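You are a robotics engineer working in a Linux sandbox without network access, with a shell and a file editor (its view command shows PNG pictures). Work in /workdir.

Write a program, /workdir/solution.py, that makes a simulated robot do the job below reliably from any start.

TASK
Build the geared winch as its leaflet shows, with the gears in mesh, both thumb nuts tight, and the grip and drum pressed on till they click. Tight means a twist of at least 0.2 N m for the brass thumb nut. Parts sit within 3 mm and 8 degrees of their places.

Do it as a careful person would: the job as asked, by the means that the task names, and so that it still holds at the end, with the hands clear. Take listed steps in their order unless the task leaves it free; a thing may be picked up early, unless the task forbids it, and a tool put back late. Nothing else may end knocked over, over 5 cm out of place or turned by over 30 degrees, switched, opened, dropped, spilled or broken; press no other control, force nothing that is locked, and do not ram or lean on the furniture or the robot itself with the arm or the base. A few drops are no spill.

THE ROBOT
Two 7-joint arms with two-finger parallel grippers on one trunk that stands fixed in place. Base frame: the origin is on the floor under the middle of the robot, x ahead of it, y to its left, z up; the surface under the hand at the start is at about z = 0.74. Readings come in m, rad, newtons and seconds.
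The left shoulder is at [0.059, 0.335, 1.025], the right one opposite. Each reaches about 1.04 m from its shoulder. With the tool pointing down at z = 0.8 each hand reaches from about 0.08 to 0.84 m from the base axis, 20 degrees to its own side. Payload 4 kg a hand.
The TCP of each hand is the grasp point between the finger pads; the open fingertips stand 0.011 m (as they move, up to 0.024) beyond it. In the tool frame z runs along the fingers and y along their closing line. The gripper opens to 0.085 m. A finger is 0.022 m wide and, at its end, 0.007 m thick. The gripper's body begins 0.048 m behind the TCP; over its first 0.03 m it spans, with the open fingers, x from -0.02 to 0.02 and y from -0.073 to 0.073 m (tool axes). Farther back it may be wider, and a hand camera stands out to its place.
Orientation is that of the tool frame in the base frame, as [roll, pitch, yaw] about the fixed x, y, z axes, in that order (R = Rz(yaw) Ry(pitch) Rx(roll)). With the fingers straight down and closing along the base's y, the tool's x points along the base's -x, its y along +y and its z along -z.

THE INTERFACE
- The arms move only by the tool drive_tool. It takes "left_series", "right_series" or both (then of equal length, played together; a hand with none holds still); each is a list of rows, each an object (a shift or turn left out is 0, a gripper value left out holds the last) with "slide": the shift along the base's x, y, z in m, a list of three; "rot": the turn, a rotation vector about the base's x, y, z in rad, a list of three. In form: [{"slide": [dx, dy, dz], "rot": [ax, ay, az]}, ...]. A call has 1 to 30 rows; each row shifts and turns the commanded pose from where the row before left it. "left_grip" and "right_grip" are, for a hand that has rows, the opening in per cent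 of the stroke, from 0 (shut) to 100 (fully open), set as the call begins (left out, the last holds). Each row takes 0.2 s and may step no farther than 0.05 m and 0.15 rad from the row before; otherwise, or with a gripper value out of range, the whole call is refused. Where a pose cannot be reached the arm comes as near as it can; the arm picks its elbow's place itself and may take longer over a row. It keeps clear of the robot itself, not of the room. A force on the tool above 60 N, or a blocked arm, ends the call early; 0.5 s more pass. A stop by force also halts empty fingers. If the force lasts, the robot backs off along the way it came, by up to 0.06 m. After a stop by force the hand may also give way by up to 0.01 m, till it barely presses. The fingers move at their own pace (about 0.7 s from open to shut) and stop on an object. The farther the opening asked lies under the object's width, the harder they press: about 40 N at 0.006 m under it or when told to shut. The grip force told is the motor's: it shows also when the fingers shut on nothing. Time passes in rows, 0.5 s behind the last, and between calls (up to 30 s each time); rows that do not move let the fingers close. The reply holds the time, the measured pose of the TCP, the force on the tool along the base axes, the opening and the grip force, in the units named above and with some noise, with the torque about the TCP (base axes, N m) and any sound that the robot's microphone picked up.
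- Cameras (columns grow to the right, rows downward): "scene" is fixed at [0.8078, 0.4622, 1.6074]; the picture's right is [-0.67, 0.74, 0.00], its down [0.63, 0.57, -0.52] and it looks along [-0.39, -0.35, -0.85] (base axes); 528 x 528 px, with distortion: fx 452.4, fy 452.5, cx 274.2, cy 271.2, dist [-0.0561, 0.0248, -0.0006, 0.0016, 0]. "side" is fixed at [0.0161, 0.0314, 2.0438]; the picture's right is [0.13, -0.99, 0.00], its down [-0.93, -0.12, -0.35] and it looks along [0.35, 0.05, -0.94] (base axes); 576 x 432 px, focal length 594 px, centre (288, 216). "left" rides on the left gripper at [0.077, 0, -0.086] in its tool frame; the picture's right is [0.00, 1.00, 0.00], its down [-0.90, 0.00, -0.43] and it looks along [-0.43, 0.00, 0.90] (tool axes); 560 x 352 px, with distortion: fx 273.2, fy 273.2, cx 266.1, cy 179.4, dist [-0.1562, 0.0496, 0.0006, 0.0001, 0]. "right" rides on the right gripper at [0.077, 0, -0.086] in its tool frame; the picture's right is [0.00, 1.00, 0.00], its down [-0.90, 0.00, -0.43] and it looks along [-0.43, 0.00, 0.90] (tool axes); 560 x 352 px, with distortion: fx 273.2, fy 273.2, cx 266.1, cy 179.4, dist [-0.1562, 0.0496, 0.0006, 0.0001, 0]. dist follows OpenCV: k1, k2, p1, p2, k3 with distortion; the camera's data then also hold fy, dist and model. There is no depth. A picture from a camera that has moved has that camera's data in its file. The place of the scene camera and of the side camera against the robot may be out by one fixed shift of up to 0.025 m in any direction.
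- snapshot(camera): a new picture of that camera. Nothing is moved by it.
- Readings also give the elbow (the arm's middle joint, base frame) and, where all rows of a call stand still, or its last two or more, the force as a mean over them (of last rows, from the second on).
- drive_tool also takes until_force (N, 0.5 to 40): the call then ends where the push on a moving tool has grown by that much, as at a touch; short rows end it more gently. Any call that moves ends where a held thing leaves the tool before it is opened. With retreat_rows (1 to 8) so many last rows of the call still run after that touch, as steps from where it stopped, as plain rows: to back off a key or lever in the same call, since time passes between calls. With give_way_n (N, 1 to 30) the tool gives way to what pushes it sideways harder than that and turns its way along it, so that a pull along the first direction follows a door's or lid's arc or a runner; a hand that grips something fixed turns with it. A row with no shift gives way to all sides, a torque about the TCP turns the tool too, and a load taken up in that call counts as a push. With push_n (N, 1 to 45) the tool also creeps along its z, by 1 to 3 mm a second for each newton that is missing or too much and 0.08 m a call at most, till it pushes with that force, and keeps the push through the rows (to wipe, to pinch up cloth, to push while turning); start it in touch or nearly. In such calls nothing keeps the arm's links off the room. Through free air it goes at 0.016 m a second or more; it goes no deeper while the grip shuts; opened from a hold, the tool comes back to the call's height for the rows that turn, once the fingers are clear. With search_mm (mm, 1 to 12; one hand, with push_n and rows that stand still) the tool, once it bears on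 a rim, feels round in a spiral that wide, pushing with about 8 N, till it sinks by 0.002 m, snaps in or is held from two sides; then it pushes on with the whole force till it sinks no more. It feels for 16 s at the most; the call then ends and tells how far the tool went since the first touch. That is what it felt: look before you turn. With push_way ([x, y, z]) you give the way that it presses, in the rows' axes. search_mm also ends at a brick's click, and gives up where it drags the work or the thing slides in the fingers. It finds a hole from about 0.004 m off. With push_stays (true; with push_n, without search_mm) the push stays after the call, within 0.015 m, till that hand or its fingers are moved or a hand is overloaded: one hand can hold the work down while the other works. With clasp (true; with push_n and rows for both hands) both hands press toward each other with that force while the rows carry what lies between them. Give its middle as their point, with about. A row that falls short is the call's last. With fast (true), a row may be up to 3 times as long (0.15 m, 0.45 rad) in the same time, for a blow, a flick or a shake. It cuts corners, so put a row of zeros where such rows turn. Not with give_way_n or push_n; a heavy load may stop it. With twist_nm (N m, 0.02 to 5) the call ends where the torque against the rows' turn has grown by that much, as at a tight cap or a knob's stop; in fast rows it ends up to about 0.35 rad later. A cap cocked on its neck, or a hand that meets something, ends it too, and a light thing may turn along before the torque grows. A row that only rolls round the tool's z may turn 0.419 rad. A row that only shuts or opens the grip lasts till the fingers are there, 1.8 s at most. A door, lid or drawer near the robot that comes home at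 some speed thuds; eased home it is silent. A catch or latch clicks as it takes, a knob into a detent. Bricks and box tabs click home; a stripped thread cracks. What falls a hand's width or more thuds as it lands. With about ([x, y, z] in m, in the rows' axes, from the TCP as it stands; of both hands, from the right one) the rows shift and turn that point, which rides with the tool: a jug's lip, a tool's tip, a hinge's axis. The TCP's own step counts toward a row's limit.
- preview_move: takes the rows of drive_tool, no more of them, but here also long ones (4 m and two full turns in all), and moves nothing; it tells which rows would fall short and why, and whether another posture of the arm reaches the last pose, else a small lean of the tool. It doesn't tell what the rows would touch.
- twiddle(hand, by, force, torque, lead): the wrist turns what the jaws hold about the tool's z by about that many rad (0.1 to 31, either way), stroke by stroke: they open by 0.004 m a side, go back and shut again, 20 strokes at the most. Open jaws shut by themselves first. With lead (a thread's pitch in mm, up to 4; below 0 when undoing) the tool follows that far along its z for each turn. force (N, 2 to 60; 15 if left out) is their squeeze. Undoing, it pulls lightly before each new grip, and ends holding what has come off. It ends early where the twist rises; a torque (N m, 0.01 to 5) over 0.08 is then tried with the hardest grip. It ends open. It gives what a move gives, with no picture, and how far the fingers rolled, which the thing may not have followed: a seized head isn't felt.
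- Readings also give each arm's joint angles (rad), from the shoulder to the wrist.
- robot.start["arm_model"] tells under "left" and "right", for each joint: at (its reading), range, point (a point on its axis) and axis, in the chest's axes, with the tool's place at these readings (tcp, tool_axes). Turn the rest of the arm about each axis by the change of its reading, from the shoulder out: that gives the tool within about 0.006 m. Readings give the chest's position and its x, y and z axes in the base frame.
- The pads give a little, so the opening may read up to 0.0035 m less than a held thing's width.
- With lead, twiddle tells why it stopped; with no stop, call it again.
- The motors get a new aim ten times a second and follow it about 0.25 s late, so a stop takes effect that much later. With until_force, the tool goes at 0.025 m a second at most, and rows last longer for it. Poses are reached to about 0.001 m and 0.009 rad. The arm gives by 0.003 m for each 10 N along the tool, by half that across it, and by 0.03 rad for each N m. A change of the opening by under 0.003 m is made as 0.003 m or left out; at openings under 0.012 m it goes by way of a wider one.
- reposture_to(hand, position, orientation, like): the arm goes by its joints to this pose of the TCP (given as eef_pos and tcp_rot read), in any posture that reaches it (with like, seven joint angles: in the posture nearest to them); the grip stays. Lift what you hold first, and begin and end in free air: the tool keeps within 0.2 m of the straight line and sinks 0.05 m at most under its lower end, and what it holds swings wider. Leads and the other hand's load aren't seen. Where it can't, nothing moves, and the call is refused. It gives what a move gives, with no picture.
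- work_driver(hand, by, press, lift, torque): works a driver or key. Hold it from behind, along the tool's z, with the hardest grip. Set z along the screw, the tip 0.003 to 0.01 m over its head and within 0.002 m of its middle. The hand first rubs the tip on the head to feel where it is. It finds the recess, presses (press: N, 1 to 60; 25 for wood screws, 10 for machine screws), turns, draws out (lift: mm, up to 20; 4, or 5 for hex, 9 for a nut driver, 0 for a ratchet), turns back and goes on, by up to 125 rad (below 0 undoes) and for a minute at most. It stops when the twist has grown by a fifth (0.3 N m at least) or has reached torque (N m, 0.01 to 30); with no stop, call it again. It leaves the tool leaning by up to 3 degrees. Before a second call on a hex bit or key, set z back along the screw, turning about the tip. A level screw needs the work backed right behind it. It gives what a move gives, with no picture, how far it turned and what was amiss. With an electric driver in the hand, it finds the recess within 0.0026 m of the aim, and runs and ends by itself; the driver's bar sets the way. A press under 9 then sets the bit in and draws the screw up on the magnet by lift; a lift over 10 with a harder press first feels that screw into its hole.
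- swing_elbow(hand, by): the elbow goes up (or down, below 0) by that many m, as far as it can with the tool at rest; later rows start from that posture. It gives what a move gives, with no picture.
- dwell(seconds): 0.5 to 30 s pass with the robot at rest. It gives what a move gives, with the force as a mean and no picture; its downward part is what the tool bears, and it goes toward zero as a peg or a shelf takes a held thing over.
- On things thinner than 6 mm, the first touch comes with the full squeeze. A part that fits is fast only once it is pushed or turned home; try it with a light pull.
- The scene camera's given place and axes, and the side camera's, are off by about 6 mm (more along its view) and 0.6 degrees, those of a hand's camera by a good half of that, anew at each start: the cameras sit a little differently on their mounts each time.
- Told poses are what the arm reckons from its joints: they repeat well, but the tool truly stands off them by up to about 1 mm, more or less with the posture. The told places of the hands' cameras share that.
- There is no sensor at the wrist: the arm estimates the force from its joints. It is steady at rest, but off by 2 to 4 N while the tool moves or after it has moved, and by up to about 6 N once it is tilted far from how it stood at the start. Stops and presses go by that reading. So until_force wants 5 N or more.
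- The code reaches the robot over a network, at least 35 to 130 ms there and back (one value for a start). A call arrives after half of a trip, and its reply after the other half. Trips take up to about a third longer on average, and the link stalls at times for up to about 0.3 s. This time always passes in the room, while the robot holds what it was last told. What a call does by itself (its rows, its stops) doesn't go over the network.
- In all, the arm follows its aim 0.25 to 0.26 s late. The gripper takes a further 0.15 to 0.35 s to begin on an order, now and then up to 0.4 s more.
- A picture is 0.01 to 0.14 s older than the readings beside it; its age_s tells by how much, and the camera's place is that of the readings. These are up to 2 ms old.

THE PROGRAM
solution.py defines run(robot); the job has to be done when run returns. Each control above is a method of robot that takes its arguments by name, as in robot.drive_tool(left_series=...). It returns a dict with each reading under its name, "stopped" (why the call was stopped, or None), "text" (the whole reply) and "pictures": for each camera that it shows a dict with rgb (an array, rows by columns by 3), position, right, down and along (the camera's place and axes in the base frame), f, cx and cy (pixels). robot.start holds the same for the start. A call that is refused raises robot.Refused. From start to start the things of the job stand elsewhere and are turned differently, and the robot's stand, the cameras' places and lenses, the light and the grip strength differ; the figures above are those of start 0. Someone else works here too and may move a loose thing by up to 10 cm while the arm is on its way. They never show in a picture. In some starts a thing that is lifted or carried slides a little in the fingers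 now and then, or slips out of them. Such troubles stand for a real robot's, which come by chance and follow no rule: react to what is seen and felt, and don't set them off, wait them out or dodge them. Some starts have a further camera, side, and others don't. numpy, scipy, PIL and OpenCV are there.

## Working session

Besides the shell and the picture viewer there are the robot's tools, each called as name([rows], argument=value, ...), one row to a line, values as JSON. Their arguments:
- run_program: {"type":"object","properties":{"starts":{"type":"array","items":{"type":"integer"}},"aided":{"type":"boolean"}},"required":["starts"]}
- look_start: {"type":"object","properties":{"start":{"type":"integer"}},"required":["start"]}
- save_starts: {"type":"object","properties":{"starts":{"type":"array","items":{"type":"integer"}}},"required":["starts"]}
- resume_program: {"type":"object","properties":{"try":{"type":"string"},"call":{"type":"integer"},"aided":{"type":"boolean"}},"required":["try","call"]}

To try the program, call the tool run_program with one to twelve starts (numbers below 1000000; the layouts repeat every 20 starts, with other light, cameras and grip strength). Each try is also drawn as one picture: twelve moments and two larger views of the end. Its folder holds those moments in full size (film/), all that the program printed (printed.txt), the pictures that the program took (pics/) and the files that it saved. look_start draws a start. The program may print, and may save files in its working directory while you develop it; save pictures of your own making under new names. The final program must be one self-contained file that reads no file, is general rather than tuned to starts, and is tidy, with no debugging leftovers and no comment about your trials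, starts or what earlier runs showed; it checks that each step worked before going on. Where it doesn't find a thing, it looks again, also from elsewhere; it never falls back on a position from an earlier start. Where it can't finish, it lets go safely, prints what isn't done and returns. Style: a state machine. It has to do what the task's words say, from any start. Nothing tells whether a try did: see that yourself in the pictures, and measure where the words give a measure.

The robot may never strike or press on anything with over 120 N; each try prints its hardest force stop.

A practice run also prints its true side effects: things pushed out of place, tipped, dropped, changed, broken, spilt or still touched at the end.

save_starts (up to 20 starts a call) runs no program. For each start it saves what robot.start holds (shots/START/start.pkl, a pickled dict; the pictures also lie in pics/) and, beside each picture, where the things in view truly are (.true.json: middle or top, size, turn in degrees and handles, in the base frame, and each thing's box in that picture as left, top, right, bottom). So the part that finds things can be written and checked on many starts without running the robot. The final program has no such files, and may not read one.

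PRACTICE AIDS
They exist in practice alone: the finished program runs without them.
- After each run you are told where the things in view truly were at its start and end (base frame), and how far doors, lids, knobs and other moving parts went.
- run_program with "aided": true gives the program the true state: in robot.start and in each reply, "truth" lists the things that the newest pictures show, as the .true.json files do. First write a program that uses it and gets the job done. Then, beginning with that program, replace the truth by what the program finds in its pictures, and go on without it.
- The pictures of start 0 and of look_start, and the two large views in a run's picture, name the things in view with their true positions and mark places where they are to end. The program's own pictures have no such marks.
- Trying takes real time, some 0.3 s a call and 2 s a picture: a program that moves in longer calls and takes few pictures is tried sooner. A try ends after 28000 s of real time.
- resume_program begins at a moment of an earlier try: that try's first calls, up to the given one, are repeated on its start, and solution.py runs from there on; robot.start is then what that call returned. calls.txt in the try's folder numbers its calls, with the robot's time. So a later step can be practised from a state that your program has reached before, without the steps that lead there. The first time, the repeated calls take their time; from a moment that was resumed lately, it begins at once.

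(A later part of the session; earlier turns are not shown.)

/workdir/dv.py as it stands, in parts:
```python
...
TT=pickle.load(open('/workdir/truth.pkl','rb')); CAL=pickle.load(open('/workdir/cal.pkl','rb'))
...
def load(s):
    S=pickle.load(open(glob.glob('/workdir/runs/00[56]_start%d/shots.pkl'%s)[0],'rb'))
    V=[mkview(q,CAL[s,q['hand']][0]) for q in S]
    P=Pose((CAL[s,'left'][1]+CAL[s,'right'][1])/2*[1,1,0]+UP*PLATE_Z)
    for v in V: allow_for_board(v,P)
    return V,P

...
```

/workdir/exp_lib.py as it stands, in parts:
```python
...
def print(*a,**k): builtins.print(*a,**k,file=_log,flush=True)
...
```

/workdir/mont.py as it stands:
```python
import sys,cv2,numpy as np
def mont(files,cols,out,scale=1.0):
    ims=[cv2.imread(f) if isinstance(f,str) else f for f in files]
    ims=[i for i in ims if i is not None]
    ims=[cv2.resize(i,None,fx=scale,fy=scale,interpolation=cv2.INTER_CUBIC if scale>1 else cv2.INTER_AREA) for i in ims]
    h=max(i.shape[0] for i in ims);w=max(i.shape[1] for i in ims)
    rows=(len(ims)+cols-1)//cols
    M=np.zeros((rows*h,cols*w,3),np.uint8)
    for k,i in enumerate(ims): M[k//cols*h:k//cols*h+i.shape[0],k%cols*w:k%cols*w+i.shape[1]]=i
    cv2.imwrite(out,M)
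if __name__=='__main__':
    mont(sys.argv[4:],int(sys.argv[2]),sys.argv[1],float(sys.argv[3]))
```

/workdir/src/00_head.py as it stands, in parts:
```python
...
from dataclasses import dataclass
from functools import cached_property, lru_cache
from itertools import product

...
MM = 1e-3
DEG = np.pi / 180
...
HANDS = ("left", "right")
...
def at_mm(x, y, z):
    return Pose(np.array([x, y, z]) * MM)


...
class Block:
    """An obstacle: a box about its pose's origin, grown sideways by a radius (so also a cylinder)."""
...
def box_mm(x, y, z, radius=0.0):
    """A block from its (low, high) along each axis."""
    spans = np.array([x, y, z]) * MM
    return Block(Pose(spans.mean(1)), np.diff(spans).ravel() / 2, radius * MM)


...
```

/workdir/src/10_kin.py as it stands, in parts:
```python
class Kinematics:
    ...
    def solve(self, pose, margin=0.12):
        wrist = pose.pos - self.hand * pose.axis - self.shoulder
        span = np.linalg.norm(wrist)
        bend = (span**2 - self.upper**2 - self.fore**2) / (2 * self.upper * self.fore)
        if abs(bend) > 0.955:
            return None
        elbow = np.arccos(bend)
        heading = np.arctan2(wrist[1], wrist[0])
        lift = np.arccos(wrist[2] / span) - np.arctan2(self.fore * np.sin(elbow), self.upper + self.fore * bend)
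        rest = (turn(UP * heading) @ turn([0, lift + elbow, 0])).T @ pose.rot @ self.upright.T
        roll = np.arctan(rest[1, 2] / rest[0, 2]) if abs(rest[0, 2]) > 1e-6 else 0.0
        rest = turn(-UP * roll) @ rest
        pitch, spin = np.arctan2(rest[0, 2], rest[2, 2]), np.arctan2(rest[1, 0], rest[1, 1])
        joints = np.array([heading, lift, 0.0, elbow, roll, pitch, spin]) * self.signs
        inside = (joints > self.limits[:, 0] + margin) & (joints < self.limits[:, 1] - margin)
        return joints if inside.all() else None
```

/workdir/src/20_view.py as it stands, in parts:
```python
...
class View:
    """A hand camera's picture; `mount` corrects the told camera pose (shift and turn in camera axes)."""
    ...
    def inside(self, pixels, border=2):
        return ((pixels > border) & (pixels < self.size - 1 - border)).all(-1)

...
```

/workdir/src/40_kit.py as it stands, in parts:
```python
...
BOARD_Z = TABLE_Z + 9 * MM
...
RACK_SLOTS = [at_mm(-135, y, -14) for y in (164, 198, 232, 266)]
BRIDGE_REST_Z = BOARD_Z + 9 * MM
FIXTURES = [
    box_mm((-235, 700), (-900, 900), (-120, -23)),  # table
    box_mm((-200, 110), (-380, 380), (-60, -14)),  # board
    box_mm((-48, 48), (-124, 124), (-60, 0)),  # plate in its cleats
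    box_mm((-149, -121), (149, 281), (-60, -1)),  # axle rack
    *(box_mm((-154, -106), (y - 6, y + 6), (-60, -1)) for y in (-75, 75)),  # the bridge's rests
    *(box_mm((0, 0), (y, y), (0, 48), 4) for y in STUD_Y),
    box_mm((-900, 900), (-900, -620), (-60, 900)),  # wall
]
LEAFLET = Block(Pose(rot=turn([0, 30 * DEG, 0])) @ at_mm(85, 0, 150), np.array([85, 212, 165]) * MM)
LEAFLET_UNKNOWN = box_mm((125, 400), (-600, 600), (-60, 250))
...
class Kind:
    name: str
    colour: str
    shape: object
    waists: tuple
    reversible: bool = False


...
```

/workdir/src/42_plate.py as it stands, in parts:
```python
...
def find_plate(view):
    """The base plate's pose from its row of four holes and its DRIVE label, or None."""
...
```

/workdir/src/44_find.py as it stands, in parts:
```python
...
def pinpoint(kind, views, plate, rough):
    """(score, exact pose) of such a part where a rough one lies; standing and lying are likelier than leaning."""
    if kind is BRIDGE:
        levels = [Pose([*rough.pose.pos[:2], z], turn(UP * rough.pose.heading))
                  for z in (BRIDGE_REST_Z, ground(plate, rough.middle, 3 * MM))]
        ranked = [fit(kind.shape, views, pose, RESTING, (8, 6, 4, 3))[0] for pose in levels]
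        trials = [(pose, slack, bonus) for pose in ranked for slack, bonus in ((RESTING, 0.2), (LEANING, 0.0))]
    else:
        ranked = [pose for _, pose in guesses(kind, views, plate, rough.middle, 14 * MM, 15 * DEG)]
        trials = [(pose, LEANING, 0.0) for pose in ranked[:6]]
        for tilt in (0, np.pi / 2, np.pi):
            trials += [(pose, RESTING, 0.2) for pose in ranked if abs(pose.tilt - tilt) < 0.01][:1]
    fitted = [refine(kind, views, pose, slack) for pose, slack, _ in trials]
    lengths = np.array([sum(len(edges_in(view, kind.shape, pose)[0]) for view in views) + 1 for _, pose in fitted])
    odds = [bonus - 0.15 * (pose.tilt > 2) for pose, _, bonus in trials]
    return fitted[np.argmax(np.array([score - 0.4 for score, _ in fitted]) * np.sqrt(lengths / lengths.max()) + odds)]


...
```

```bash
cd /workdir; cat dv.py; cat exp_lib.py; cat mk.sh; cat sh.py
```

```text
import glob,pickle,sys
for f in sorted(glob.glob('/workdir/src/[0-4]*.py')): exec(compile(open(f).read(),f,'exec'))
from mont import mont
np.set_printoptions(precision=3,suppress=True,linewidth=200)
def mkview(s,mount):
    R=Rotation.from_euler('xyz',s['rot']).as_matrix()
    v=View(s['pic'],mount,np.array(s['pos'])+R@[0.077,0,-0.086]); v.shot=s; return v
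def ortho(v,c,half,res,grid=10,U=(0,-1,0),W=(-1,0,0)):
    a=np.arange(-half[0],half[0],res); b=np.arange(-half[1],half[1],res)
    A,B=np.meshgrid(a,b); X=np.array(c)+A[...,None]*MM*np.array(U)+B[...,None]*MM*np.array(W)
    px=v.project(X); o=cv2.remap(v.rgb,px.astype(np.float32),None,cv2.INTER_CUBIC).clip(0,255)[...,::-1].astype(np.uint8).copy()
    for g in np.arange(-600,600,grid):
      for h in np.arange(-600,600,grid):
        if abs(g)<half[0] and abs(h)<half[1]: cv2.circle(o,(int(round((g+half[0])/res)),int(round((h+half[1])/res))),1,(255,0,255) if g and h else (255,255,0),-1)
    return o
def overlay(v,items,c,half=50,scale=4):
    px=v.project(np.array(c)); 
    A=np.array([[scale,0,(half-px[0])*scale],[0,scale,(half-px[1])*scale]])
    o=cv2.warpAffine(v.rgb,A,(int(2*half*scale),)*2,flags=cv2.INTER_CUBIC).clip(0,255)[...,::-1].astype(np.uint8).copy()
    for sh,po in items:
        for p in edges_in(v,sh,po)[1]:
            q=A@[p[0],p[1],1]; cv2.circle(o,(int(q[0]*16),int(q[1]*16)),14,(255,0,255) ,-1,cv2.LINE_AA,4)
    return o
TT=pickle.load(open('/workdir/truth.pkl','rb')); CAL=pickle.load(open('/workdir/cal.pkl','rb'))
STARTS=[22,24,26,27,28,29,30,31,32,35,36,37]
def load(s):
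    S=pickle.load(open(glob.glob('/workdir/runs/00[56]_start%d/shots.pkl'%s)[0],'rb'))
    V=[mkview(q,CAL[s,q['hand']][0]) for q in S]
    P=Pose((CAL[s,'left'][1]+CAL[s,'right'][1])/2*[1,1,0]+UP*PLATE_Z)
    for v in V: allow_for_board(v,P)
    return V,P

KN={'short spacer':SHORT_SPACER,'tall spacer':TALL_SPACER,'red drive pinion':PINION,'green double gear':GREEN_GEAR,'blue double gear':BLUE_GEAR,'yellow output gear':OUTPUT_GEAR,'bridge pillar':PILLAR,'brass thumb nut':NUT,'red drive grip':GRIP,'yellow winding drum':DRUM,'steel axle':AXLE}
def mid(k,p): return p.apply(UP*k.shape.height/2)

import pickle,time,builtins,os
_log=open('log.txt','w')
def print(*a,**k): builtins.print(*a,**k,file=_log,flush=True)
np.set_printoptions(precision=2,suppress=True,linewidth=200)
def ori(yaw,pitch=0): return turn([0,0,np.radians(yaw)])@turn([0,np.radians(pitch),0])@pointing_down(0)
class X:
    def __init__(s,robot,mounts):
        s.robot=robot; s.r=robot.start; s.shots=[]; s.mounts=mounts; s.n=0; s.aim={h:s.pose(h) for h in HANDS}; s.truth=robot.start.get('truth')
        m=robot.start.get('arm_model') or pickle.load(open('/workdir/shots/0/start.pkl','rb'))['arm_model']
        s.kin={h:Kinematics(m[h],np.array([0.0002,-0.0001,1.025]),np.array(m[h]['tool_axes']).T) for h in HANDS}
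    def pose(s,h): return Pose(s.r[h+'_eef_pos'],Rotation.from_euler('xyz',s.r[h+'_tcp_rot']).as_matrix())
    def rep(s,tag,h,g=None,text=False):
        p=s.pose(h); s.n+=1
        e='' if g is None else 'err %s %s'%((p.pos-g.pos)*1e3,(turn_vector(p.rot@g.rot.T)*1e3).round(0))
        print(s.n,tag,h[0],s.r['time'],p.pos*1e3,e,'F',s.r[h+'_ft_force'],'T',s.r[h+'_wrist_torque'],'w',s.r[h+'_opening'],s.r[h+'_finger_force'],(s.r['stopped'] or '')[:90])
        L=[l for l in s.r['text'].split('\n') if not l.startswith(('left_','right_','chest','time','stopped','left joints','right joints'))]
        if L: print('    ',L)
    def jump(s,h,p,R):
        p=np.array(p,float); q=s.kin[h].solve(p,R)
        if q is None: print('NO IK',h,p); return False
        s.r=s.robot.reposture_to(hand=h,position=p.tolist(),orientation=Rotation.from_matrix(R).as_euler('xyz').tolist(),like=q.tolist())
        s.aim[h]=Pose(p,R); s.n+=1; return True
    def drive(s,h,rows,tag='drive',g=None,grip=None,text=False,**kw):
        if grip is not None: kw[h+'_grip']=float(np.clip(grip/85*100,0,100))
        s.r=s.robot.drive_tool(**{h+'_series':rows},**kw)
        if text or s.r['stopped'] or tag not in('go','drive'): s.rep(tag,h,g,text)
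        else: s.n+=1
        if s.r['stopped'] or 'push_n' in kw or 'give_way_n' in kw: s.aim[h]=s.pose(h)
        elif g is not None: s.aim[h]=g
    def go(s,h,p,R=None,step=0.04,rest=1,**kw):
        c=s.aim[h]; R=c.rot if R is None else R; d=np.array(p)-c.pos; w=turn_vector(R@c.rot.T)
        n=int(max(1,np.ceil(np.linalg.norm(d)/step),np.ceil(np.linalg.norm(w)/0.14)))
        s.drive(h,[{'slide':(d/n).tolist(),'rot':(w/n).tolist()}]*n+[{}]*rest,'go',Pose(p,R),**kw)
    def grip(s,h,w): s.drive(h,[{}],'grip',grip=w)
    def snap(s,h,tag=''):
        q=s.robot.snapshot(camera=h); s.n+=1; s.truth=q.get('truth')
        s.shots.append(dict(tag=tag,hand=h,pic=q['pictures'][h],pos=s.r[h+'_eef_pos'],rot=s.r[h+'_tcp_rot'],truth=q.get('truth'),opening=s.r[h+'_opening']))
        pickle.dump(s.shots,open('shots.pkl','wb'))
        return View(q['pictures'][h],s.mounts[h],s.pose(h).apply([0.077,0,-0.086]))
    def near(s,name,p):
        T=[t for t in s.truth or [] if name in t['name']]
        return min(T,key=lambda t:np.linalg.norm(np.array(t['centre'][:2])-p[:2])) if T else None
_M=pickle.load(open('/workdir/mount4.pkl','rb')); MOUNTS={h:_M[h,'tcp'] for h in HANDS}

G2=Solid([(0,8,25.7,24),(8,17,13.9,12)],4.3)
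SH={'short':Solid([(0,9,7.75,0)],4.3),'tall':Solid([(0,18,7.75,0)],4.3),'pinion':Solid([(0,8,13.9,12),(8,40,7,0),(40,50,5,0)]),'green':G2,'blue':G2,
'yellow':Solid([(0,8,25.7,24),(8,22,7,0),(22,32,5,0)]),'pillar':Solid([(0,29,8.75,0)],4.3),'nut':Solid([(0,13,12.75,0)],4.2),'grip':Solid([(0,16,14.8,0)]),'drum':Solid([(0,3,17,0),(3,19,11.5,0),(19,22,17,0)])}
def locate(x,h,name,p,yaws):
    sh=SH[name]; vs=[]; p=np.array(p)
    for y in yaws:
        x.jump(h,p+UP*(0.085+sh.height/2),ori(y)); x.drive(h,[{}]); vs.append(x.snap(h,'look '+name))
    inits=[(ph,0,0) for ph in np.arange(0,30,3)] if sh.teeth else [(0,a,b) for a in(-3,0,3) for b in (-3,0,3)]
    q,m=max((fit(sh,vs,Pose(p+[a*MM,b*MM,0],turn(UP*np.radians(ph))),[.005,.005,.0003,.001,.001,.2],(4,4,3,3,2,2,1.5,1.5)) for ph,a,b in inits),key=lambda r:r[1])
    print('locate',name,q.pos*1e3,np.degrees(q.heading),m); return q
def pick(x,h,name,q,tip,yaw,w):
    R=ori(yaw); g=q.pos+UP*(tip+24)*MM
    x.jump(h,g+UP*0.06,R); x.drive(h,[{}],grip=w+16); x.go(h,g,R,step=0.015); x.grip(h,0); held=x.pose(h).inverse()@q
    x.go(h,g+UP*0.09,R,step=0.015); v=x.snap(h,'held '+name)
    f,m=fit(SH[name],[v],x.pose(h)@held,[2*MM,2*MM,0.2*MM,0.002,0.002,0.1]); e=x.pose(h)@held
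    print('inhand',(f.pos-e.pos)*1e3,np.degrees(turn_vector(f.rot@e.rot.T)),m,x.near(name,g)); return held
def put(x,h,name,held,t,entry,w):
    g=t@held.inverse()
    x.jump(h,g.pos+UP*(entry+30)*MM,g.rot); x.go(h,g.pos+UP*(entry+3)*MM,g.rot,step=0.01,text=True); x.snap(h,'over '+name)
    x.go(h,g.pos-UP*1*MM,g.rot,step=0.004,rest=0,until_force=8,text=True); x.drive(h,[{}]*2,'rest',g=None)
    left=(x.pose(h).pos-g.pos)[2]
    if left>1.5*MM:
        x.drive(h,[{}]*2,'search',push_n=10,search_mm=3); print('left',(x.pose(h).pos-g.pos)*1e3)
    x.snap(h,'in '+name); x.grip(h,w+14); x.go(h,g.pos+UP*0.08,step=0.02); x.snap(h,'after '+name); print(x.near(name,t.pos))
#!/bin/bash
cd /workdir; cat src/[0-4]*.py exp_lib.py $1 > solution.py; cd /tmp && python -c "exec(open('/workdir/solution.py').read())"
exec(open('/workdir/dv.py').read())
S=pickle.load(open(glob.glob('runs/%s*/shots.pkl'%sys.argv[1])[0],'rb'))
import re
ims=[]
for i,q in enumerate(S):
    if not re.search(sys.argv[2],q['tag']): continue
    im=q['pic']['rgb'][...,::-1]
    im=cv2.resize(np.ascontiguousarray(im[100:320,156:376]),None,fx=1.5,fy=1.5,interpolation=cv2.INTER_CUBIC) if len(sys.argv)<4 else im.copy()
    cv2.putText(im,'%d %s'%(i,q['tag']),(4,14),0,0.5,(255,0,255),1); ims.append(im)
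mont(ims,6 if len(sys.argv)<4 else 3,'v/a.png')
```

```bash
cd /workdir; cat exp3.py; echo ------; cat exp_data.py; echo -----; cat t_sur.py; echo ----; cat t_close.py; echo; cat runs/009_start0/log.txt | cut -c1-260 | tail -75
```

```text
def run(robot):
    x=X(robot,MOUNTS); h='left'
    P=Pose([0.54429,0.11475,PLATE_Z],turn(UP*-0.002)); H=P.apply(PLATE.holes)
    for name,p,i in (('tall',[0.529,0.376,BOARD_Z],3),):
        q=locate(x,h,name,p,(180,90)); held=pick(x,h,name,q,1.5,90,15.5); put(x,h,name,held,Pose(H[i],q.rot),27,15.5)
    x.jump(h,[0.45,0.45,0.95],ori(180)); h='right'
    Q=Pose([0.54358,0.11574,PLATE_Z],turn(UP*0.002)); H=Q.apply(PLATE.holes)
    for name,p,i,z,tip,w in (('pinion',[0.635,0.001],0,0,20,14),('green',[0.571,-0.133],1,0,9.5,27),('blue',[0.428,-0.079],2,9,9.5,27),('yellow',[0.501,-0.24],3,18,10,14)):
        q=locate(x,h,name,[*p,BOARD_Z],(270,))
        hd=np.degrees(q.heading); yaw=270+wrap(hd+15,30) if w>20 else 270+wrap(hd,30)
        held=pick(x,h,name,q,tip,yaw,w); put(x,h,name,held,Pose(H[i]+UP*z*MM,turn(UP*np.radians(hd-wrap(hd,30)))),27-z,w)
    x.jump(h,[0.45,-0.25,0.95],ori(180)); h='left'
    for p,y in (([0.724,0.387,TABLE_Z],-100),([0.648,0.068,BOARD_Z],100)):
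        q=locate(x,h,'pillar',p,(90,)); held=pick(x,h,'pillar',q,10,90,17.5); put(x,h,'pillar',held,Pose(P.apply([0,y*MM,0]),q.rot),47,17.5)
    print('=====',x.n)
    B=P@BRIDGE_ON_PLATE; vs=[]
    for y,o in ((180,[0.03,0,0.14]),(90,[0,0,0.12])):
        x.jump(h,B.pos+o,ori(y)); x.drive(h,[{}]); vs.append(x.snap(h,'look bridge'))
    B,m=fit(BRIDGE,vs,B,[3*MM,3*MM,1e-4,1e-5,1e-5,0.02]); print('bridge',B.pos*1e3,B.heading*1e3,m)
    R=turn(UP*B.heading)@ori(90); g=B.pos+UP*17*MM
    x.jump(h,g+UP*0.05,R); x.drive(h,[{}],grip=42); x.go(h,g,R,step=0.015); x.grip(h,0); held=x.pose(h).inverse()@B
    x.go(h,g+UP*0.09,R,step=0.015); v=x.snap(h,'held bridge')
    e=x.pose(h)@held; f,m=fit(BRIDGE,[v],e,[2*MM,2*MM,0.2*MM,0.002,0.002,0.1]); print('inhand',(f.pos-e.pos)*1e3,turn_vector(f.rot@e.rot.T)*1e3,m,x.near('bridge',g))
    put(x,h,'bridge',held,P.shifted(UP*36*MM),22,28)
    for p,y in (([0.372,0.175,BOARD_Z],100),([0.593,0.287,BOARD_Z],-100)):
        q=locate(x,h,'nut',p,(180,90)); held=pick(x,h,'nut',q,2.5,90,25.5)
        g=Pose(P.apply([0,y*MM,47*MM]),q.rot)@held.inverse()
        x.jump(h,g.pos+UP*30*MM,g.rot); x.go(h,g.pos+UP*4*MM,g.rot,step=0.01,text=True); x.snap(h,'over nut')
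        x.go(h,g.pos-UP*8*MM,g.rot,step=0.002,rest=0,until_force=6,text=True); x.drive(h,[{}]*2,'rest'); x.snap(h,'on nut'); print(x.near('nut',g.pos))
        for k in range(4):
            x.r=robot.twiddle(hand=h,by=31,force=20,torque=0.4,lead=1.25); x.rep('twiddle',h); x.aim[h]=x.pose(h); x.drive(h,[{}]); x.snap(h,'tw nut'); print(x.near('nut',g.pos))
            if x.pose(h).pos[2]<g.pos[2]-10.5*MM: break
        x.go(h,x.pose(h).pos+UP*0.07,step=0.02)
    x.jump(h,[0.45,0.45,0.95],ori(180)); h='right'
    for name,p,i,w in (('grip',[0.409,-0.21],0,29.6),('drum',[0.352,-0.104],3,34)):
        q=locate(x,h,name,[*p,BOARD_Z],(180,270)); held=pick(x,h,name,q,2,270,w)
        g=Pose(H[i]+UP*40*MM,q.rot)@held.inverse()
        x.jump(h,g.pos+UP*40*MM,g.rot); x.go(h,g.pos+UP*13*MM,g.rot,step=0.01,text=True); x.snap(h,'over '+name)
        x.go(h,g.pos-UP*3*MM,g.rot,step=0.002,rest=0,until_force=6,text=True); x.drive(h,[{}]*2,'rest'); print(x.near(name,g.pos))
        for f in (15,25,35,45):
            x.drive(h,[{}]*5,'push',g=g,push_n=f); print(x.near(name,g.pos))
        x.snap(h,'in '+name); x.grip(h,w+14); x.go(h,g.pos+UP*0.08,step=0.02); x.snap(h,'after '+name); print(x.near(name,g.pos))
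------
def run(robot):
    d=Dev(robot); T=robot.start['truth']
    b=[t for t in T if t['name']=='winch bridge'][0]['centre']; P=np.array([b[0]+0.13,b[1],0])
    def shot(h,p,R,tag):
        if d.jump(h,p,R): d.still(h); d.snap(h,tag); return True
    def lean(h,p,yaw,back):
        k=d.kin[h]; out=unit((p-k.shoulder)*[1,1,0]); side=np.cross(UP,out)
        for a in (0,10,-10,20,-20,30,-30):
            R=turn(side*np.radians(a))@ori(yaw); q=p-back*R[:,2]
            if k.solve(q,R) is not None: return q,R
    sg={'left':1,'right':-1}
    park=lambda h:lean(h,P+[-0.05,sg[h]*0.36,0.76],180,0.24)
    for h in HANDS: shot(h,*park(h),'park')
    for h in HANDS:
        s=sg[h]; k=d.kin[h]
        c=P+[-0.02,s*0.03,0.763]
        shot(h,*lean(h,c,180,0.16),'plate')
        for y in (180,90,270): shot(h,*lean(h,c,y,0.09),'plate')
        for off,y,t in (([0,s*0.05,0],180,0),([-0.01,-s*0.03,0],180,20)): shot(h,c+off+UP*0.09,ori(y,t),'plate')
        shot(h,c+UP*0.09,ori(180+s*90,-25),'plate')
        d.jump(h,*lean(h,c,180+s*90,0.16))
        for y,yaw in ((0.11,180+s*90),(0.33,180+s*90),(0.33,180-s*90),(0.11,180-s*90)):
            shot(h,*lean(h,P+[-0.03,s*y,0.76],yaw,0.2),'survey')
        yaws=[180-s*90,180+s*60]
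        todo=[t for t in T if t['name'] not in('winch bridge','steel axle') and (t['name'].split()[0] in('red','green','blue','yellow'))==(h=='right')]
        todo.sort(key=lambda t:-(t['tilt']>0)-(t['foot_top_z'][0]<0.745)-np.random.rand()*0.9)
        todo=todo[:4 if h=='left' else 3]+([dict(name='rack',centre=list(P+[-0.135,0.215,0.77]))] if h=='left' else [])
        for t in todo:
            c=np.array(t['centre']); c[2]=0.755
            d.go(h,d.pose(h)[0]*[1,1,0]+UP*max(0.88,d.pose(h)[0][2]))
            ys=yaws if c[0]-P[0]<0.07 else [y if abs(y-180)>80 else 180+np.sign(y-180)*100 for y in yaws]
            l=lean(h,c,ys[0],0.13)
            if l: d.jump(h,*l)
            for y in ys:
                l=lean(h,c,y,0.09)
                if l: shot(h,*l,'close '+t['name']+' %.3f %.3f'%tuple(c[:2]))
            yaws=yaws[::-1]
        d.go(h,d.pose(h)[0]+[-0.02,0,0.06])
        d.jump(h,*park(h))
    d.save()
-----
exec(open('/workdir/dv.py').read())
import time
ims=[]
for s in STARTS[int(sys.argv[1])::2]:
    V,P=load(s); vs=[v for v in V if v.shot['tag']=='survey']; t0=time.time()
    L=find_leaflet(vs,P); lb=LEAFLET.placed(L)
    kinds=[st.kind for st in STEPS if st.kind is not AXLE]
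    seen=sum((sightings(k,vs,P,lambda k,p:lb.distance(p[None])[0]<0.003) for k in dict.fromkeys(kinds)),[])
    out=''
    for p in likeliest(kinds,seen):
        T=[t for t in TT[s%20] if KN.get(t['name'],BRIDGE) is p.kind]
        d=min([p.distance(np.array(t['centre'])) for t in T],default=-0.001)
        out+=' %s:%d'%(p.kind.name[:5],d*1e3)+(' h%.0f'%(p.pose.heading/DEG) if p.kind is BRIDGE else '')
    vs=[v for v in V if 'rack' in v.shot['tag']]
    for sl in RACK_SLOTS:
        sc,p=pinpoint(AXLE,vs,P,Part(AXLE,P@sl)); out+='\n     %.2f %s %d'%(sc,((p.pos-(P@sl).pos)*1e3).round(1),p.tilt/DEG) if sc<0.6 or np.linalg.norm(p.pos-(P@sl).pos)>0.0015 else ''
    ims+=[overlay(v,[(AXLE.shape,P@sl) for sl in RACK_SLOTS],(P@RACK_SLOTS[1]).pos+[0,0.017,0.02],95,1.6) for v in vs]
    print(s,'%.0fs'%(time.time()-t0),((L.pos-P.pos)[:2]*1e3).round(),round(np.degrees(L.heading)),out,flush=True)
mont(ims,6,'v/%s.png'%'ab'[int(sys.argv[1])])
----
exec(open('/workdir/dv.py').read())
import time
ims=[];res={}
for s in STARTS[int(sys.argv[1])::2]:
    V,P=load(s); tags=[]
    for v in V:
        if v.shot['tag'].startswith('close') and 'rack' not in v.shot['tag'] and v.shot['tag'] not in tags: tags.append(v.shot['tag'])
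    for tag in tags:
        vs=[v for v in V if v.shot['tag']==tag]; name=' '.join(tag.split()[1:-2]); xy=np.array(list(map(float,tag.split()[-2:])))
        t=min([t for t in TT[s%20] if t['name']==name],key=lambda t:np.linalg.norm(t['centre'][:2]-xy)); k=KN[name]
        t0=time.time(); sc,p=pinpoint(k,vs,P,Part(k,Pose(np.r_[xy+[0.004,-0.003],BOARD_Z])))
        e=(mid(k,p)-t['centre'])*1e3; tl=np.degrees(p.tilt); bad=np.abs(e).max()>2.2 or min(abs(tl-t['tilt']),abs(180-tl-t['tilt']) if k.reversible else 99)>3
        res.setdefault(k.name,[]).append(round(float(sc),2))
        if bad or t['tilt']%180: print(s,k.name[:12],len(vs),'%.2f'%sc,e.round(1),'%.0f/%d'%(tl,t['tilt']),'%.1fs'%(time.time()-t0),'BAD' if bad else '',flush=True)
        if bad: ims+=[overlay(v,[(k.shape,p)],mid(k,p),45,3) for v in vs]
if ims: mont(ims,6,'v/%s.png'%'ab'[int(sys.argv[1])])
for k in res: print(k,sorted(res[k]))

{'name': 'winch bridge', 'centre': [0.545, 0.115, 0.795], 'size': [0.226, 0.028, 0.007], 'yaw': -90.0, 'tilt': 0, 'foot_top_z': [0.792, 0.799]}
locate nut [370.89 174.77 749.03] 5.7566632252953e-06 0.6091969897019187
162 grip l 439.2 [371.  174.9 775.7]  F [0.9, -0.6, -2.1] T [0.1, 0.17, 0.08] w 0.0249 39.5 
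inhand [-0.1  -0.09  0.01] [ 0.01 -0.    0.  ] 0.5045807056723608 {'name': 'brass thumb nut', 'centre': [0.372, 0.175, 0.846], 'size': [0.026, 0.025, 0.013], 'yaw': 160.0, 'tilt': 0, 'foot_top_z': [0.839, 0.852]}
166 go l 444.8 [544.3 214.9 840.6] err [-0.3   0.02 -0.07] [ 0. -0. -0.] F [1.5, 0.3, -1.6] T [0.05, 0.34, 0.07] w 0.0249 40.1 
168 go l 447.2 [544.4 215.  832.8] err [-0.2   0.12  4.13] [-0. -2.  0.] F [1.2, 2.3, -1.5] T [-0.24, 0.17, 0.18] w 0.0249 39.6 stopped in row 7 (left hand): the force on the tool changed by as much as was asked; the c
169 rest l 448.2 [544.4 215.  832.8]  F [1.2, 2.4, -1.7] T [-0.27, 0.19, 0.17] w 0.0249 39.7 
{'name': 'brass thumb nut', 'centre': [0.545, 0.215, 0.813], 'size': [0.026, 0.025, 0.013], 'yaw': 161.0, 'tilt': 0, 'foot_top_z': [0.806, 0.819]}
171 twiddle l 510.2 [543.9 214.5 830.8]  F [2.4, 1.0, -2.0] T [-0.03, 0.31, 0.19] w 0.038 0.1 
     ['fingers rolled: 14.835', 'strokes: 6']
{'name': 'brass thumb nut', 'centre': [0.545, 0.215, 0.81], 'size': [0.026, 0.025, 0.013], 'yaw': 31.0, 'tilt': 0, 'foot_top_z': [0.803, 0.816]}
174 twiddle l 571.0 [544.7 213.5 830.1]  F [2.9, 1.2, -2.5] T [0.0, 0.47, -0.02] w 0.038 0.0 
     ['fingers rolled: 12.566', 'strokes: 5']
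{'name': 'brass thumb nut', 'centre': [0.545, 0.215, 0.807], 'size': [0.026, 0.025, 0.013], 'yaw': 31.0, 'tilt': 0, 'foot_top_z': [0.801, 0.814]}
177 twiddle l 647.1 [544.6 214.6 830.2]  F [1.4, 0.9, -2.5] T [0.07, 0.35, 0.02] w 0.038 0.1 the twist at the wrist rose to the torque asked for
     ['fingers rolled: 10.681', 'strokes: 7']
{'name': 'brass thumb nut', 'centre': [0.545, 0.215, 0.805], 'size': [0.026, 0.025, 0.013], 'yaw': 141.0, 'tilt': 0, 'foot_top_z': [0.799, 0.812]}
180 twiddle l 660.2 [545.  214.7 830.3]  F [1.2, -1.8, -3.1] T [0.42, 0.17, 0.06] w 0.038 0.1 the twist at the wrist rose to the torque asked for
     ['fingers rolled: 0.017', 'strokes: 2']
{'name': 'brass thumb nut', 'centre': [0.546, 0.215, 0.805], 'size': [0.026, 0.025, 0.013], 'yaw': 141.0, 'tilt': 0, 'foot_top_z': [0.799, 0.812]}
locate nut [592.29 286.24 748.99] 4.65717619917335e-06 0.5910532245035859
193 grip l 677.1 [591.7 286.2 775.3]  F [2.3, 1.6, -3.4] T [-0.03, 0.49, 0.12] w 0.026 39.9 
inhand [-0.57 -0.21  0.02] [ 0. -0. -0.] 0.49529283226793885 {'name': 'brass thumb nut', 'centre': [0.593, 0.287, 0.846], 'size': [0.026, 0.025, 0.013], 'yaw': -178.0, 'tilt': 0, 'foot_top_z': [0.84, 0.853]}
197 go l 682.9 [543.   14.7 840.1] err [-0.5  -0.01 -0.21] [ 2. -0.  0.] F [2.6, 0.8, -1.2] T [-0.08, 0.48, 0.01] w 0.026 40.2 
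199 go l 685.4 [543.7  14.7 832.8] err [ 0.2  -0.01  4.49] [0. 4. 0.] F [3.1, 1.6, -1.1] T [-0.09, 0.64, 0.17] w 0.026 39.6 stopped in row 7 (left hand): the force on the tool changed by as much as was asked; the c
200 rest l 686.4 [543.7  14.7 832.8]  F [3.1, 1.4, -1.3] T [-0.08, 0.63, 0.19] w 0.026 39.9 
{'name': 'brass thumb nut', 'centre': [0.545, 0.015, 0.813], 'size': [0.026, 0.025, 0.013], 'yaw': -178.0, 'tilt': 0, 'foot_top_z': [0.806, 0.819]}
202 twiddle l 748.6 [543.6  14.9 831.7]  F [1.4, -0.3, -1.6] T [0.1, 0.24, 0.03] w 0.0388 0.0 
     ['fingers rolled: 14.835', 'strokes: 6']
{'name': 'brass thumb nut', 'centre': [0.545, 0.015, 0.81], 'size': [0.026, 0.025, 0.013], 'yaw': 53.0, 'tilt': 0, 'foot_top_z': [0.803, 0.816]}
205 twiddle l 822.1 [544.1  15.8 831. ]  F [2.9, -0.4, -2.3] T [0.14, 0.38, 0.13] w 0.0388 0.0 
     ['fingers rolled: 15.708', 'strokes: 6']
{'name': 'brass thumb nut', 'centre': [0.545, 0.015, 0.807], 'size': [0.026, 0.025, 0.013], 'yaw': -124.0, 'tilt': 0, 'foot_top_z': [0.8, 0.813]}
208 twiddle l 885.4 [544.   15.8 830.8]  F [3.3, 1.6, -3.4] T [-0.19, 0.48, 0.19] w 0.0388 0.1 the twist at the wrist rose to the torque asked for
     ['fingers rolled: 7.889', 'strokes: 6']
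{'name': 'brass thumb nut', 'centre': [0.545, 0.015, 0.805], 'size': [0.026, 0.025, 0.013], 'yaw': 163.0, 'tilt': 0, 'foot_top_z': [0.799, 0.812]}
211 twiddle l 898.1 [543.8  16.  830.9]  F [2.2, -0.4, -3.8] T [0.14, 0.35, 0.11] w 0.038 0.1 the twist at the wrist rose to the torque asked for
     ['fingers rolled: 0.017', 'strokes: 2']
{'name': 'brass thumb nut', 'centre': [0.545, 0.015, 0.805], 'size': [0.026, 0.025, 0.013], 'yaw': 163.0, 'tilt': 0, 'foot_top_z': [0.799, 0.812]}
locate grip [ 408.6  -209.46  748.93] -8.368609882953784e-07 0.45180609592277254
225 grip r 918.2 [ 408.8 -209.4  775.2]  F [-0.1, -2.3, 2.1] T [0.38, -0.15, -0.16] w 0.0296 39.5 
inhand [ 0.2   0.39 -0.  ] [-0. -0.  0.] 0.3461371065593235 {'name': 'red drive grip', 'centre': [0.409, -0.21, 0.847], 'size': [0.03, 0.03, 0.016], 'yaw': 78.0, 'tilt': 0, 'foot_top_z': [0.839, 0.855]}
229 go r 926.4 [543.5 170.7 842.5] err [-0.17  0.    0.23] [0. 1. 0.] F [-1.2, -0.1, 1.2] T [0.26, -0.35, -0.15] w 0.0296 39.3 
231 go r 929.2 [543.9 171.2 832.1] err [0.23 0.5  5.83] [0. 1. 0.] F [0.5, -0.7, 2.2] T [0.19, 0.14, -0.02] w 0.0296 39.4 stopped in row 9 (right hand): the force on the tool changed by as much as was asked; the 
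232 rest r 930.2 [543.5 170.6 832.3]  F [1.2, -1.3, 1.6] T [0.32, 0.15, 0.06] w 0.0296 39.9 
{'name': 'red drive grip', 'centre': [0.544, 0.17, 0.825], 'size': [0.03, 0.03, 0.016], 'yaw': 78.0, 'tilt': 0, 'foot_top_z': [0.817, 0.833]}
233 push r 931.8 [544.3 171.5 832. ] err [0.63 0.8  2.73] [ 3. -4. -0.] F [-1.6, -3.8, 14.2] T [0.27, 0.11, -0.06] w 0.0296 39.4 
{'name': 'red drive grip', 'centre': [0.544, 0.17, 0.825], 'size': [0.03, 0.03, 0.016], 'yaw': 78.0, 'tilt': 0, 'foot_top_z': [0.817, 0.833]}
234 push r 933.4 [544.7 171.5 830.8] err [1.03 0.8  1.53] [ 5. -4. -0.] F [-4.3, -6.2, 24.0] T [0.17, 0.21, 0.05] w 0.0296 39.7 
     ['heard: snap']
{'name': 'red drive grip', 'centre': [0.544, 0.17, 0.825], 'size': [0.03, 0.03, 0.016], 'yaw': 78.0, 'tilt': 0, 'foot_top_z': [0.817, 0.833]}
235 push r 935.0 [545.1 172.9 825.4] err [ 1.43  2.2  -3.87] [12. -7. -2.] F [-7.7, -7.7, 30.7] T [0.27, -0.17, 0.03] w 0.0296 39.5 
{'name': 'red drive grip', 'centre': [0.544, 0.17, 0.825], 'size': [0.03, 0.03, 0.016], 'yaw': 78.0, 'tilt': 0, 'foot_top_z': [0.817, 0.833]}
236 push r 936.6 [545.1 175.3 811.1] err [  1.43   4.6  -18.17] [14. -9. -0.] F [-7.8, -4.5, 33.6] T [-0.06, -0.06, -0.21] w 0.0293 39.0 
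{'name': 'red drive grip', 'centre': [0.544, 0.17, 0.825], 'size': [0.03, 0.03, 0.016], 'yaw': 78.0, 'tilt': 0, 'foot_top_z': [0.817, 0.833]}
238 grip r 938.8 [544.9 175.3 811.2]  F [-1.8, -0.8, 1.1] T [0.18, -0.34, -0.17] w 0.0441 0.0 
{'name': 'red drive grip', 'centre': [0.546, 0.171, 0.813], 'size': [0.03, 0.03, 0.016], 'yaw': 82.0, 'tilt': 0, 'foot_top_z': [0.805, 0.821]}
locate drum [ 350.87 -103.53  748.81] -1.2499571773179427e-05 0.546827544675816
250 grip r 958.6 [ 350.5 -103.3  774.9]  F [0.2, -1.3, 1.1] T [0.46, -0.15, -0.04] w 0.0333 39.7 
inhand [-0.44 -0.15 -0.03] [0. 0. 0.] 0.38709378402957273 None
254 go r 965.4 [542.8  61.1 841.9] err [-0.52  0.03 -0.19] [-0.  0.  0.] F [0.5, -2.3, 1.5] T [0.45, 0.02, 0.0] w 0.0333 39.7 
256 go r 968.1 [543.8  61.7 832. ] err [0.48 0.63 5.91] [-0.  0.  0.] F [0.7, -1.2, 2.1] T [0.09, -0.06, -0.06] w 0.0333 39.7 stopped in row 9 (right hand): the force on the tool changed by as much as was asked; the 
257 rest r 969.1 [543.2  61.  832. ]  F [1.3, -1.4, 0.7] T [0.22, 0.07, -0.14] w 0.0333 39.5 
None
258 push r 970.7 [544.5  62.2 831.7] err [1.18 1.13 2.61] [ 4. -5. -0.] F [-2.5, -2.9, 14.8] T [0.07, 0.0, -0.1] w 0.0333 39.0 
None
259 push r 972.3 [544.8  62.1 830.4] err [1.48 1.03 1.31] [ 5. -5. -0.] F [-4.8, -4.9, 24.9] T [-0.12, 0.19, -0.1] w 0.0333 39.6 
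     ['heard: snap']
None
260 push r 973.9 [545.   62.4 830.3] err [1.68 1.33 1.21] [ 7. -7. -0.] F [-8.0, -7.6, 35.9] T [-0.16, 0.31, -0.12] w 0.0333 39.8 
None
261 push r 975.5 [545.1  62.9 830.2] err [1.78 1.83 1.11] [12. -9. -0.] F [-10.1, -9.5, 45.6] T [-0.19, 0.44, -0.11] w 0.0333 39.9 
None
263 grip r 977.7 [545.   62.5 830.6]  F [-0.3, -0.3, 0.9] T [0.05, -0.1, -0.01] w 0.0477 0.0 
None
```

View /workdir/start0/pics/000_scene.png

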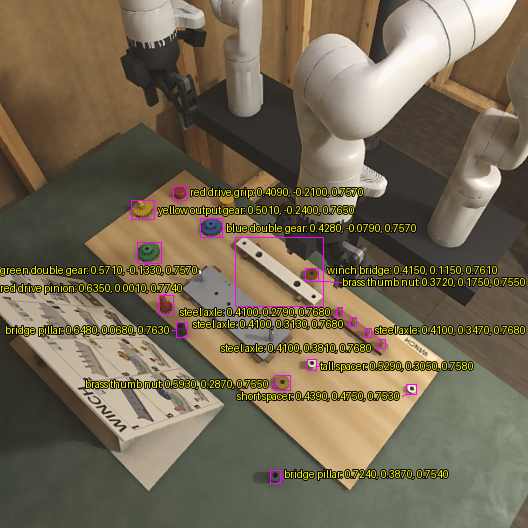

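```bash
cd /workdir; python - <<'E'
import re
p='src/40_kit.py'; s=open(p).read()
s=s.replace('''FIXTURES = [
    box_mm((-235, 700), (-900, 900), (-120, -23)),  # table
    box_mm((-200, 110), (-380, 380), (-60, -14)),  # board
    box_mm((-48, 48), (-124, 124), (-60, 0)),  # plate in its cleats
    box_mm((-149, -121), (149, 281), (-60, -1)),  # axle rack
    *(box_mm((-154, -106), (y - 6, y + 6), (-60, -1)) for y in (-75, 75)),  # the bridge's rests
''','''RACK = box_mm((-149, -121), (149, 281), (-60, -1))
SURFACES = [
    box_mm((-235, 700), (-900, 900), (-120, -23)),  # table
    box_mm((-200, 110), (-380, 380), (-60, -14)),  # board
    box_mm((-48, 48), (-124, 124), (-60, 0)),  # plate in its cleats
]
FIXTURES = [
    RACK,
    *(box_mm((-154, -106), (y - 6, y + 6), (-60, -1)) for y in (-75, 75)),  # the bridge's rests
''')
s=s.replace('BRIDGE_REST_Z = BOARD_Z + 9 * MM\n','RACK_DEPTH = 13 * MM\nBRIDGE_REST = at_mm(-130, 0, -5)\n')
s=s.replace('LEAFLET = Block(','LITTER = box_mm((-235, 700), (-900, 900), (-120, 37))  # as high as a loose part can stand\nLEAFLET = Block(')
s=s.replace('    waists: tuple\n','    waist: Waist\n')
s=re.sub(r'\((Waist\([^()]*(?:\([^()]*\))?\)),\)',r'\1',s)
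open(p,'w').write(s)
p='src/44_find.py'; s=open(p).read()
s=s.replace('(BRIDGE_REST_Z, ground','((plate @ BRIDGE_REST).pos[2], ground')
open(p,'w').write(s)
p='src/10_kin.py'; s=open(p).read()
s=s.replace('return joints if inside.all() else None','return joints if inside.all() and abs(pitch) > 0.3 else None')
open(p,'w').write(s)
p='src/00_head.py'; s=open(p).read()
s=s.replace('from functools','from enum import Enum, auto\nfrom functools').replace('from itertools import product','from itertools import combinations, pairwise, product')
open(p,'w').write(s)
E
grep -n "Waist(" src/40_kit.py
cat > t_plate.py <<'E'
exec(open('/workdir/dv.py').read())
import time
for s in range(20):
    st=pickle.load(open('shots/%d/start.pkl'%s,'rb')); b=[t for t in TT[s] if t['name']=='winch bridge'][0]['centre']; o=''
    for h in HANDS:
        t0=time.time(); p=find_plate(View(st['pictures'][h])); o+=' | %s %s'%(np.round(st[h+'_eef_pos'],2),'None' if p is None else str(((p.pos-b)[:2]*1e3-[130,0]).round())+' %.0f'%(p.heading/DEG))
    print(s,np.round(b[:2],2),o,'%.1f'%(time.time()-t0))
E
python t_plate.py
```

```text
55:    return Kind(name, colour, Solid([(0, height, radius, 0)], bore), Waist(2 * radius, 0, height), True)
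60:                Waist(26.9, 8, 17, range(15, 360, 30)))
69:              Waist(14, 8, 39))
71:                   Waist(14, 8, 21))
73:              Waist(28, 0, 7, range(90, 360, 180)))
74:NUT = Kind("thumb nut", "brass", Solid([(0, 4, 8, 0), (4, 13, 12.75, 0)], 4.0), Waist(25.5, 4, 13))
75:GRIP = Kind("red grip", "red", Solid([(0, 14.8, 14.8, 0), (14.8, 16, 13.6, 0)], 5.2, True), Waist(29.6, 1, 15))
77:            Waist(33.6, 0, 22))
0 [0.42 0.12]  | [0.48 0.25 1.01] [ 3. -2.] 0 | [ 0.44 -0.12  1.07] [4. 1.] -0 0.1
1 [0.36 0.02]  | [0.52 0.16 1.03] [-0. -4.] 0 | [ 0.53 -0.39  1.  ] None 0.1
2 [ 0.52 -0.04]  | [0.44 0.13 1.06] None | [ 0.5  -0.35  1.03] [-6.  4.] 0 0.1
3 [0.32 0.02]  | [0.44 0.12 1.06] [-6.  0.] -0 | [ 0.48 -0.25  1.08] [-6.  1.] 0 0.1
4 [0.52 0.06]  | [0.41 0.21 1.1 ] None | [ 0.52 -0.17  1.03] [-5. -3.] 1 0.1
5 [0.42 0.06]  | [0.45 0.3  1.03] [-1.  1.] 0 | [ 0.51 -0.2   1.06] [-3. -0.] -0 0.1
6 [0.46 0.06]  | [0.51 0.2  1.05] [-2. -1.] -0 | [ 0.5  -0.22  1.05] [-1. -4.] 0 0.1
7 [ 0.36 -0.04]  | [0.45 0.1  1.06] [-1. -3.] 0 | [ 0.45 -0.3   1.05] [3. 2.] 0 0.1
8 [0.46 0.02]  | [0.5  0.2  1.02] [-2. -4.] 0 | [ 0.48 -0.26  1.04] [-7. -4.] 0 0.1
9 [ 0.36 -0.08]  | [0.43 0.16 1.1 ] [-1. -0.] 0 | [ 0.43 -0.17  1.08] [ 5. -2.] -0 0.1
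10 [ 0.42 -0.08]  | [0.53 0.14 1.01] [-0. -2.] 0 | [ 0.51 -0.38  1.06] [ 3. -1.] -0 0.1
11 [ 0.32 -0.08]  | [0.45 0.08 1.09] [ 2. -2.] 0 | [ 0.47 -0.27  1.08] [3. 3.] -0 0.1
12 [ 0.46 -0.08]  | [0.44 0.13 1.08] [-6. -3.] -0 | [ 0.45 -0.3   1.05] [-2. -3.] 0 0.1
13 [ 0.46 -0.04]  | [0.51 0.17 1.03] [1. 2.] 0 | [ 0.43 -0.17  1.09] [-2. -4.] 0 0.1
14 [0.42 0.12]  | [0.46 0.3  1.04] [ 3. -5.] -0 | [ 0.45 -0.09  1.09] [ 3. -1.] 0 0.1
15 [0.42 0.02]  | [0.5  0.21 1.04] [0. 0.] 0 | [ 0.51 -0.19  1.03] [4. 0.] -0 0.1
16 [0.32 0.02]  | [0.51 0.18 1.04] [1. 0.] -0 | [ 0.48 -0.25  1.05] [-2. -3.] 0 0.1
17 [0.36 0.12]  | [0.49 0.39 1.  ] [-5.  0.] 0 | [ 0.44 -0.13  1.05] [-3.  1.] -0 0.1
18 [0.42 0.06]  | [0.42 0.19 1.09] [ 1. -1.] 0 | [ 0.52 -0.16  1.02] [-6.  0.] 0 0.1
19 [ 0.52 -0.04]  | [0.51 0.17 0.99] [-2.  0.] 0 | [ 0.5  -0.21  1.  ] [-5. -3.] 0 0.1
```

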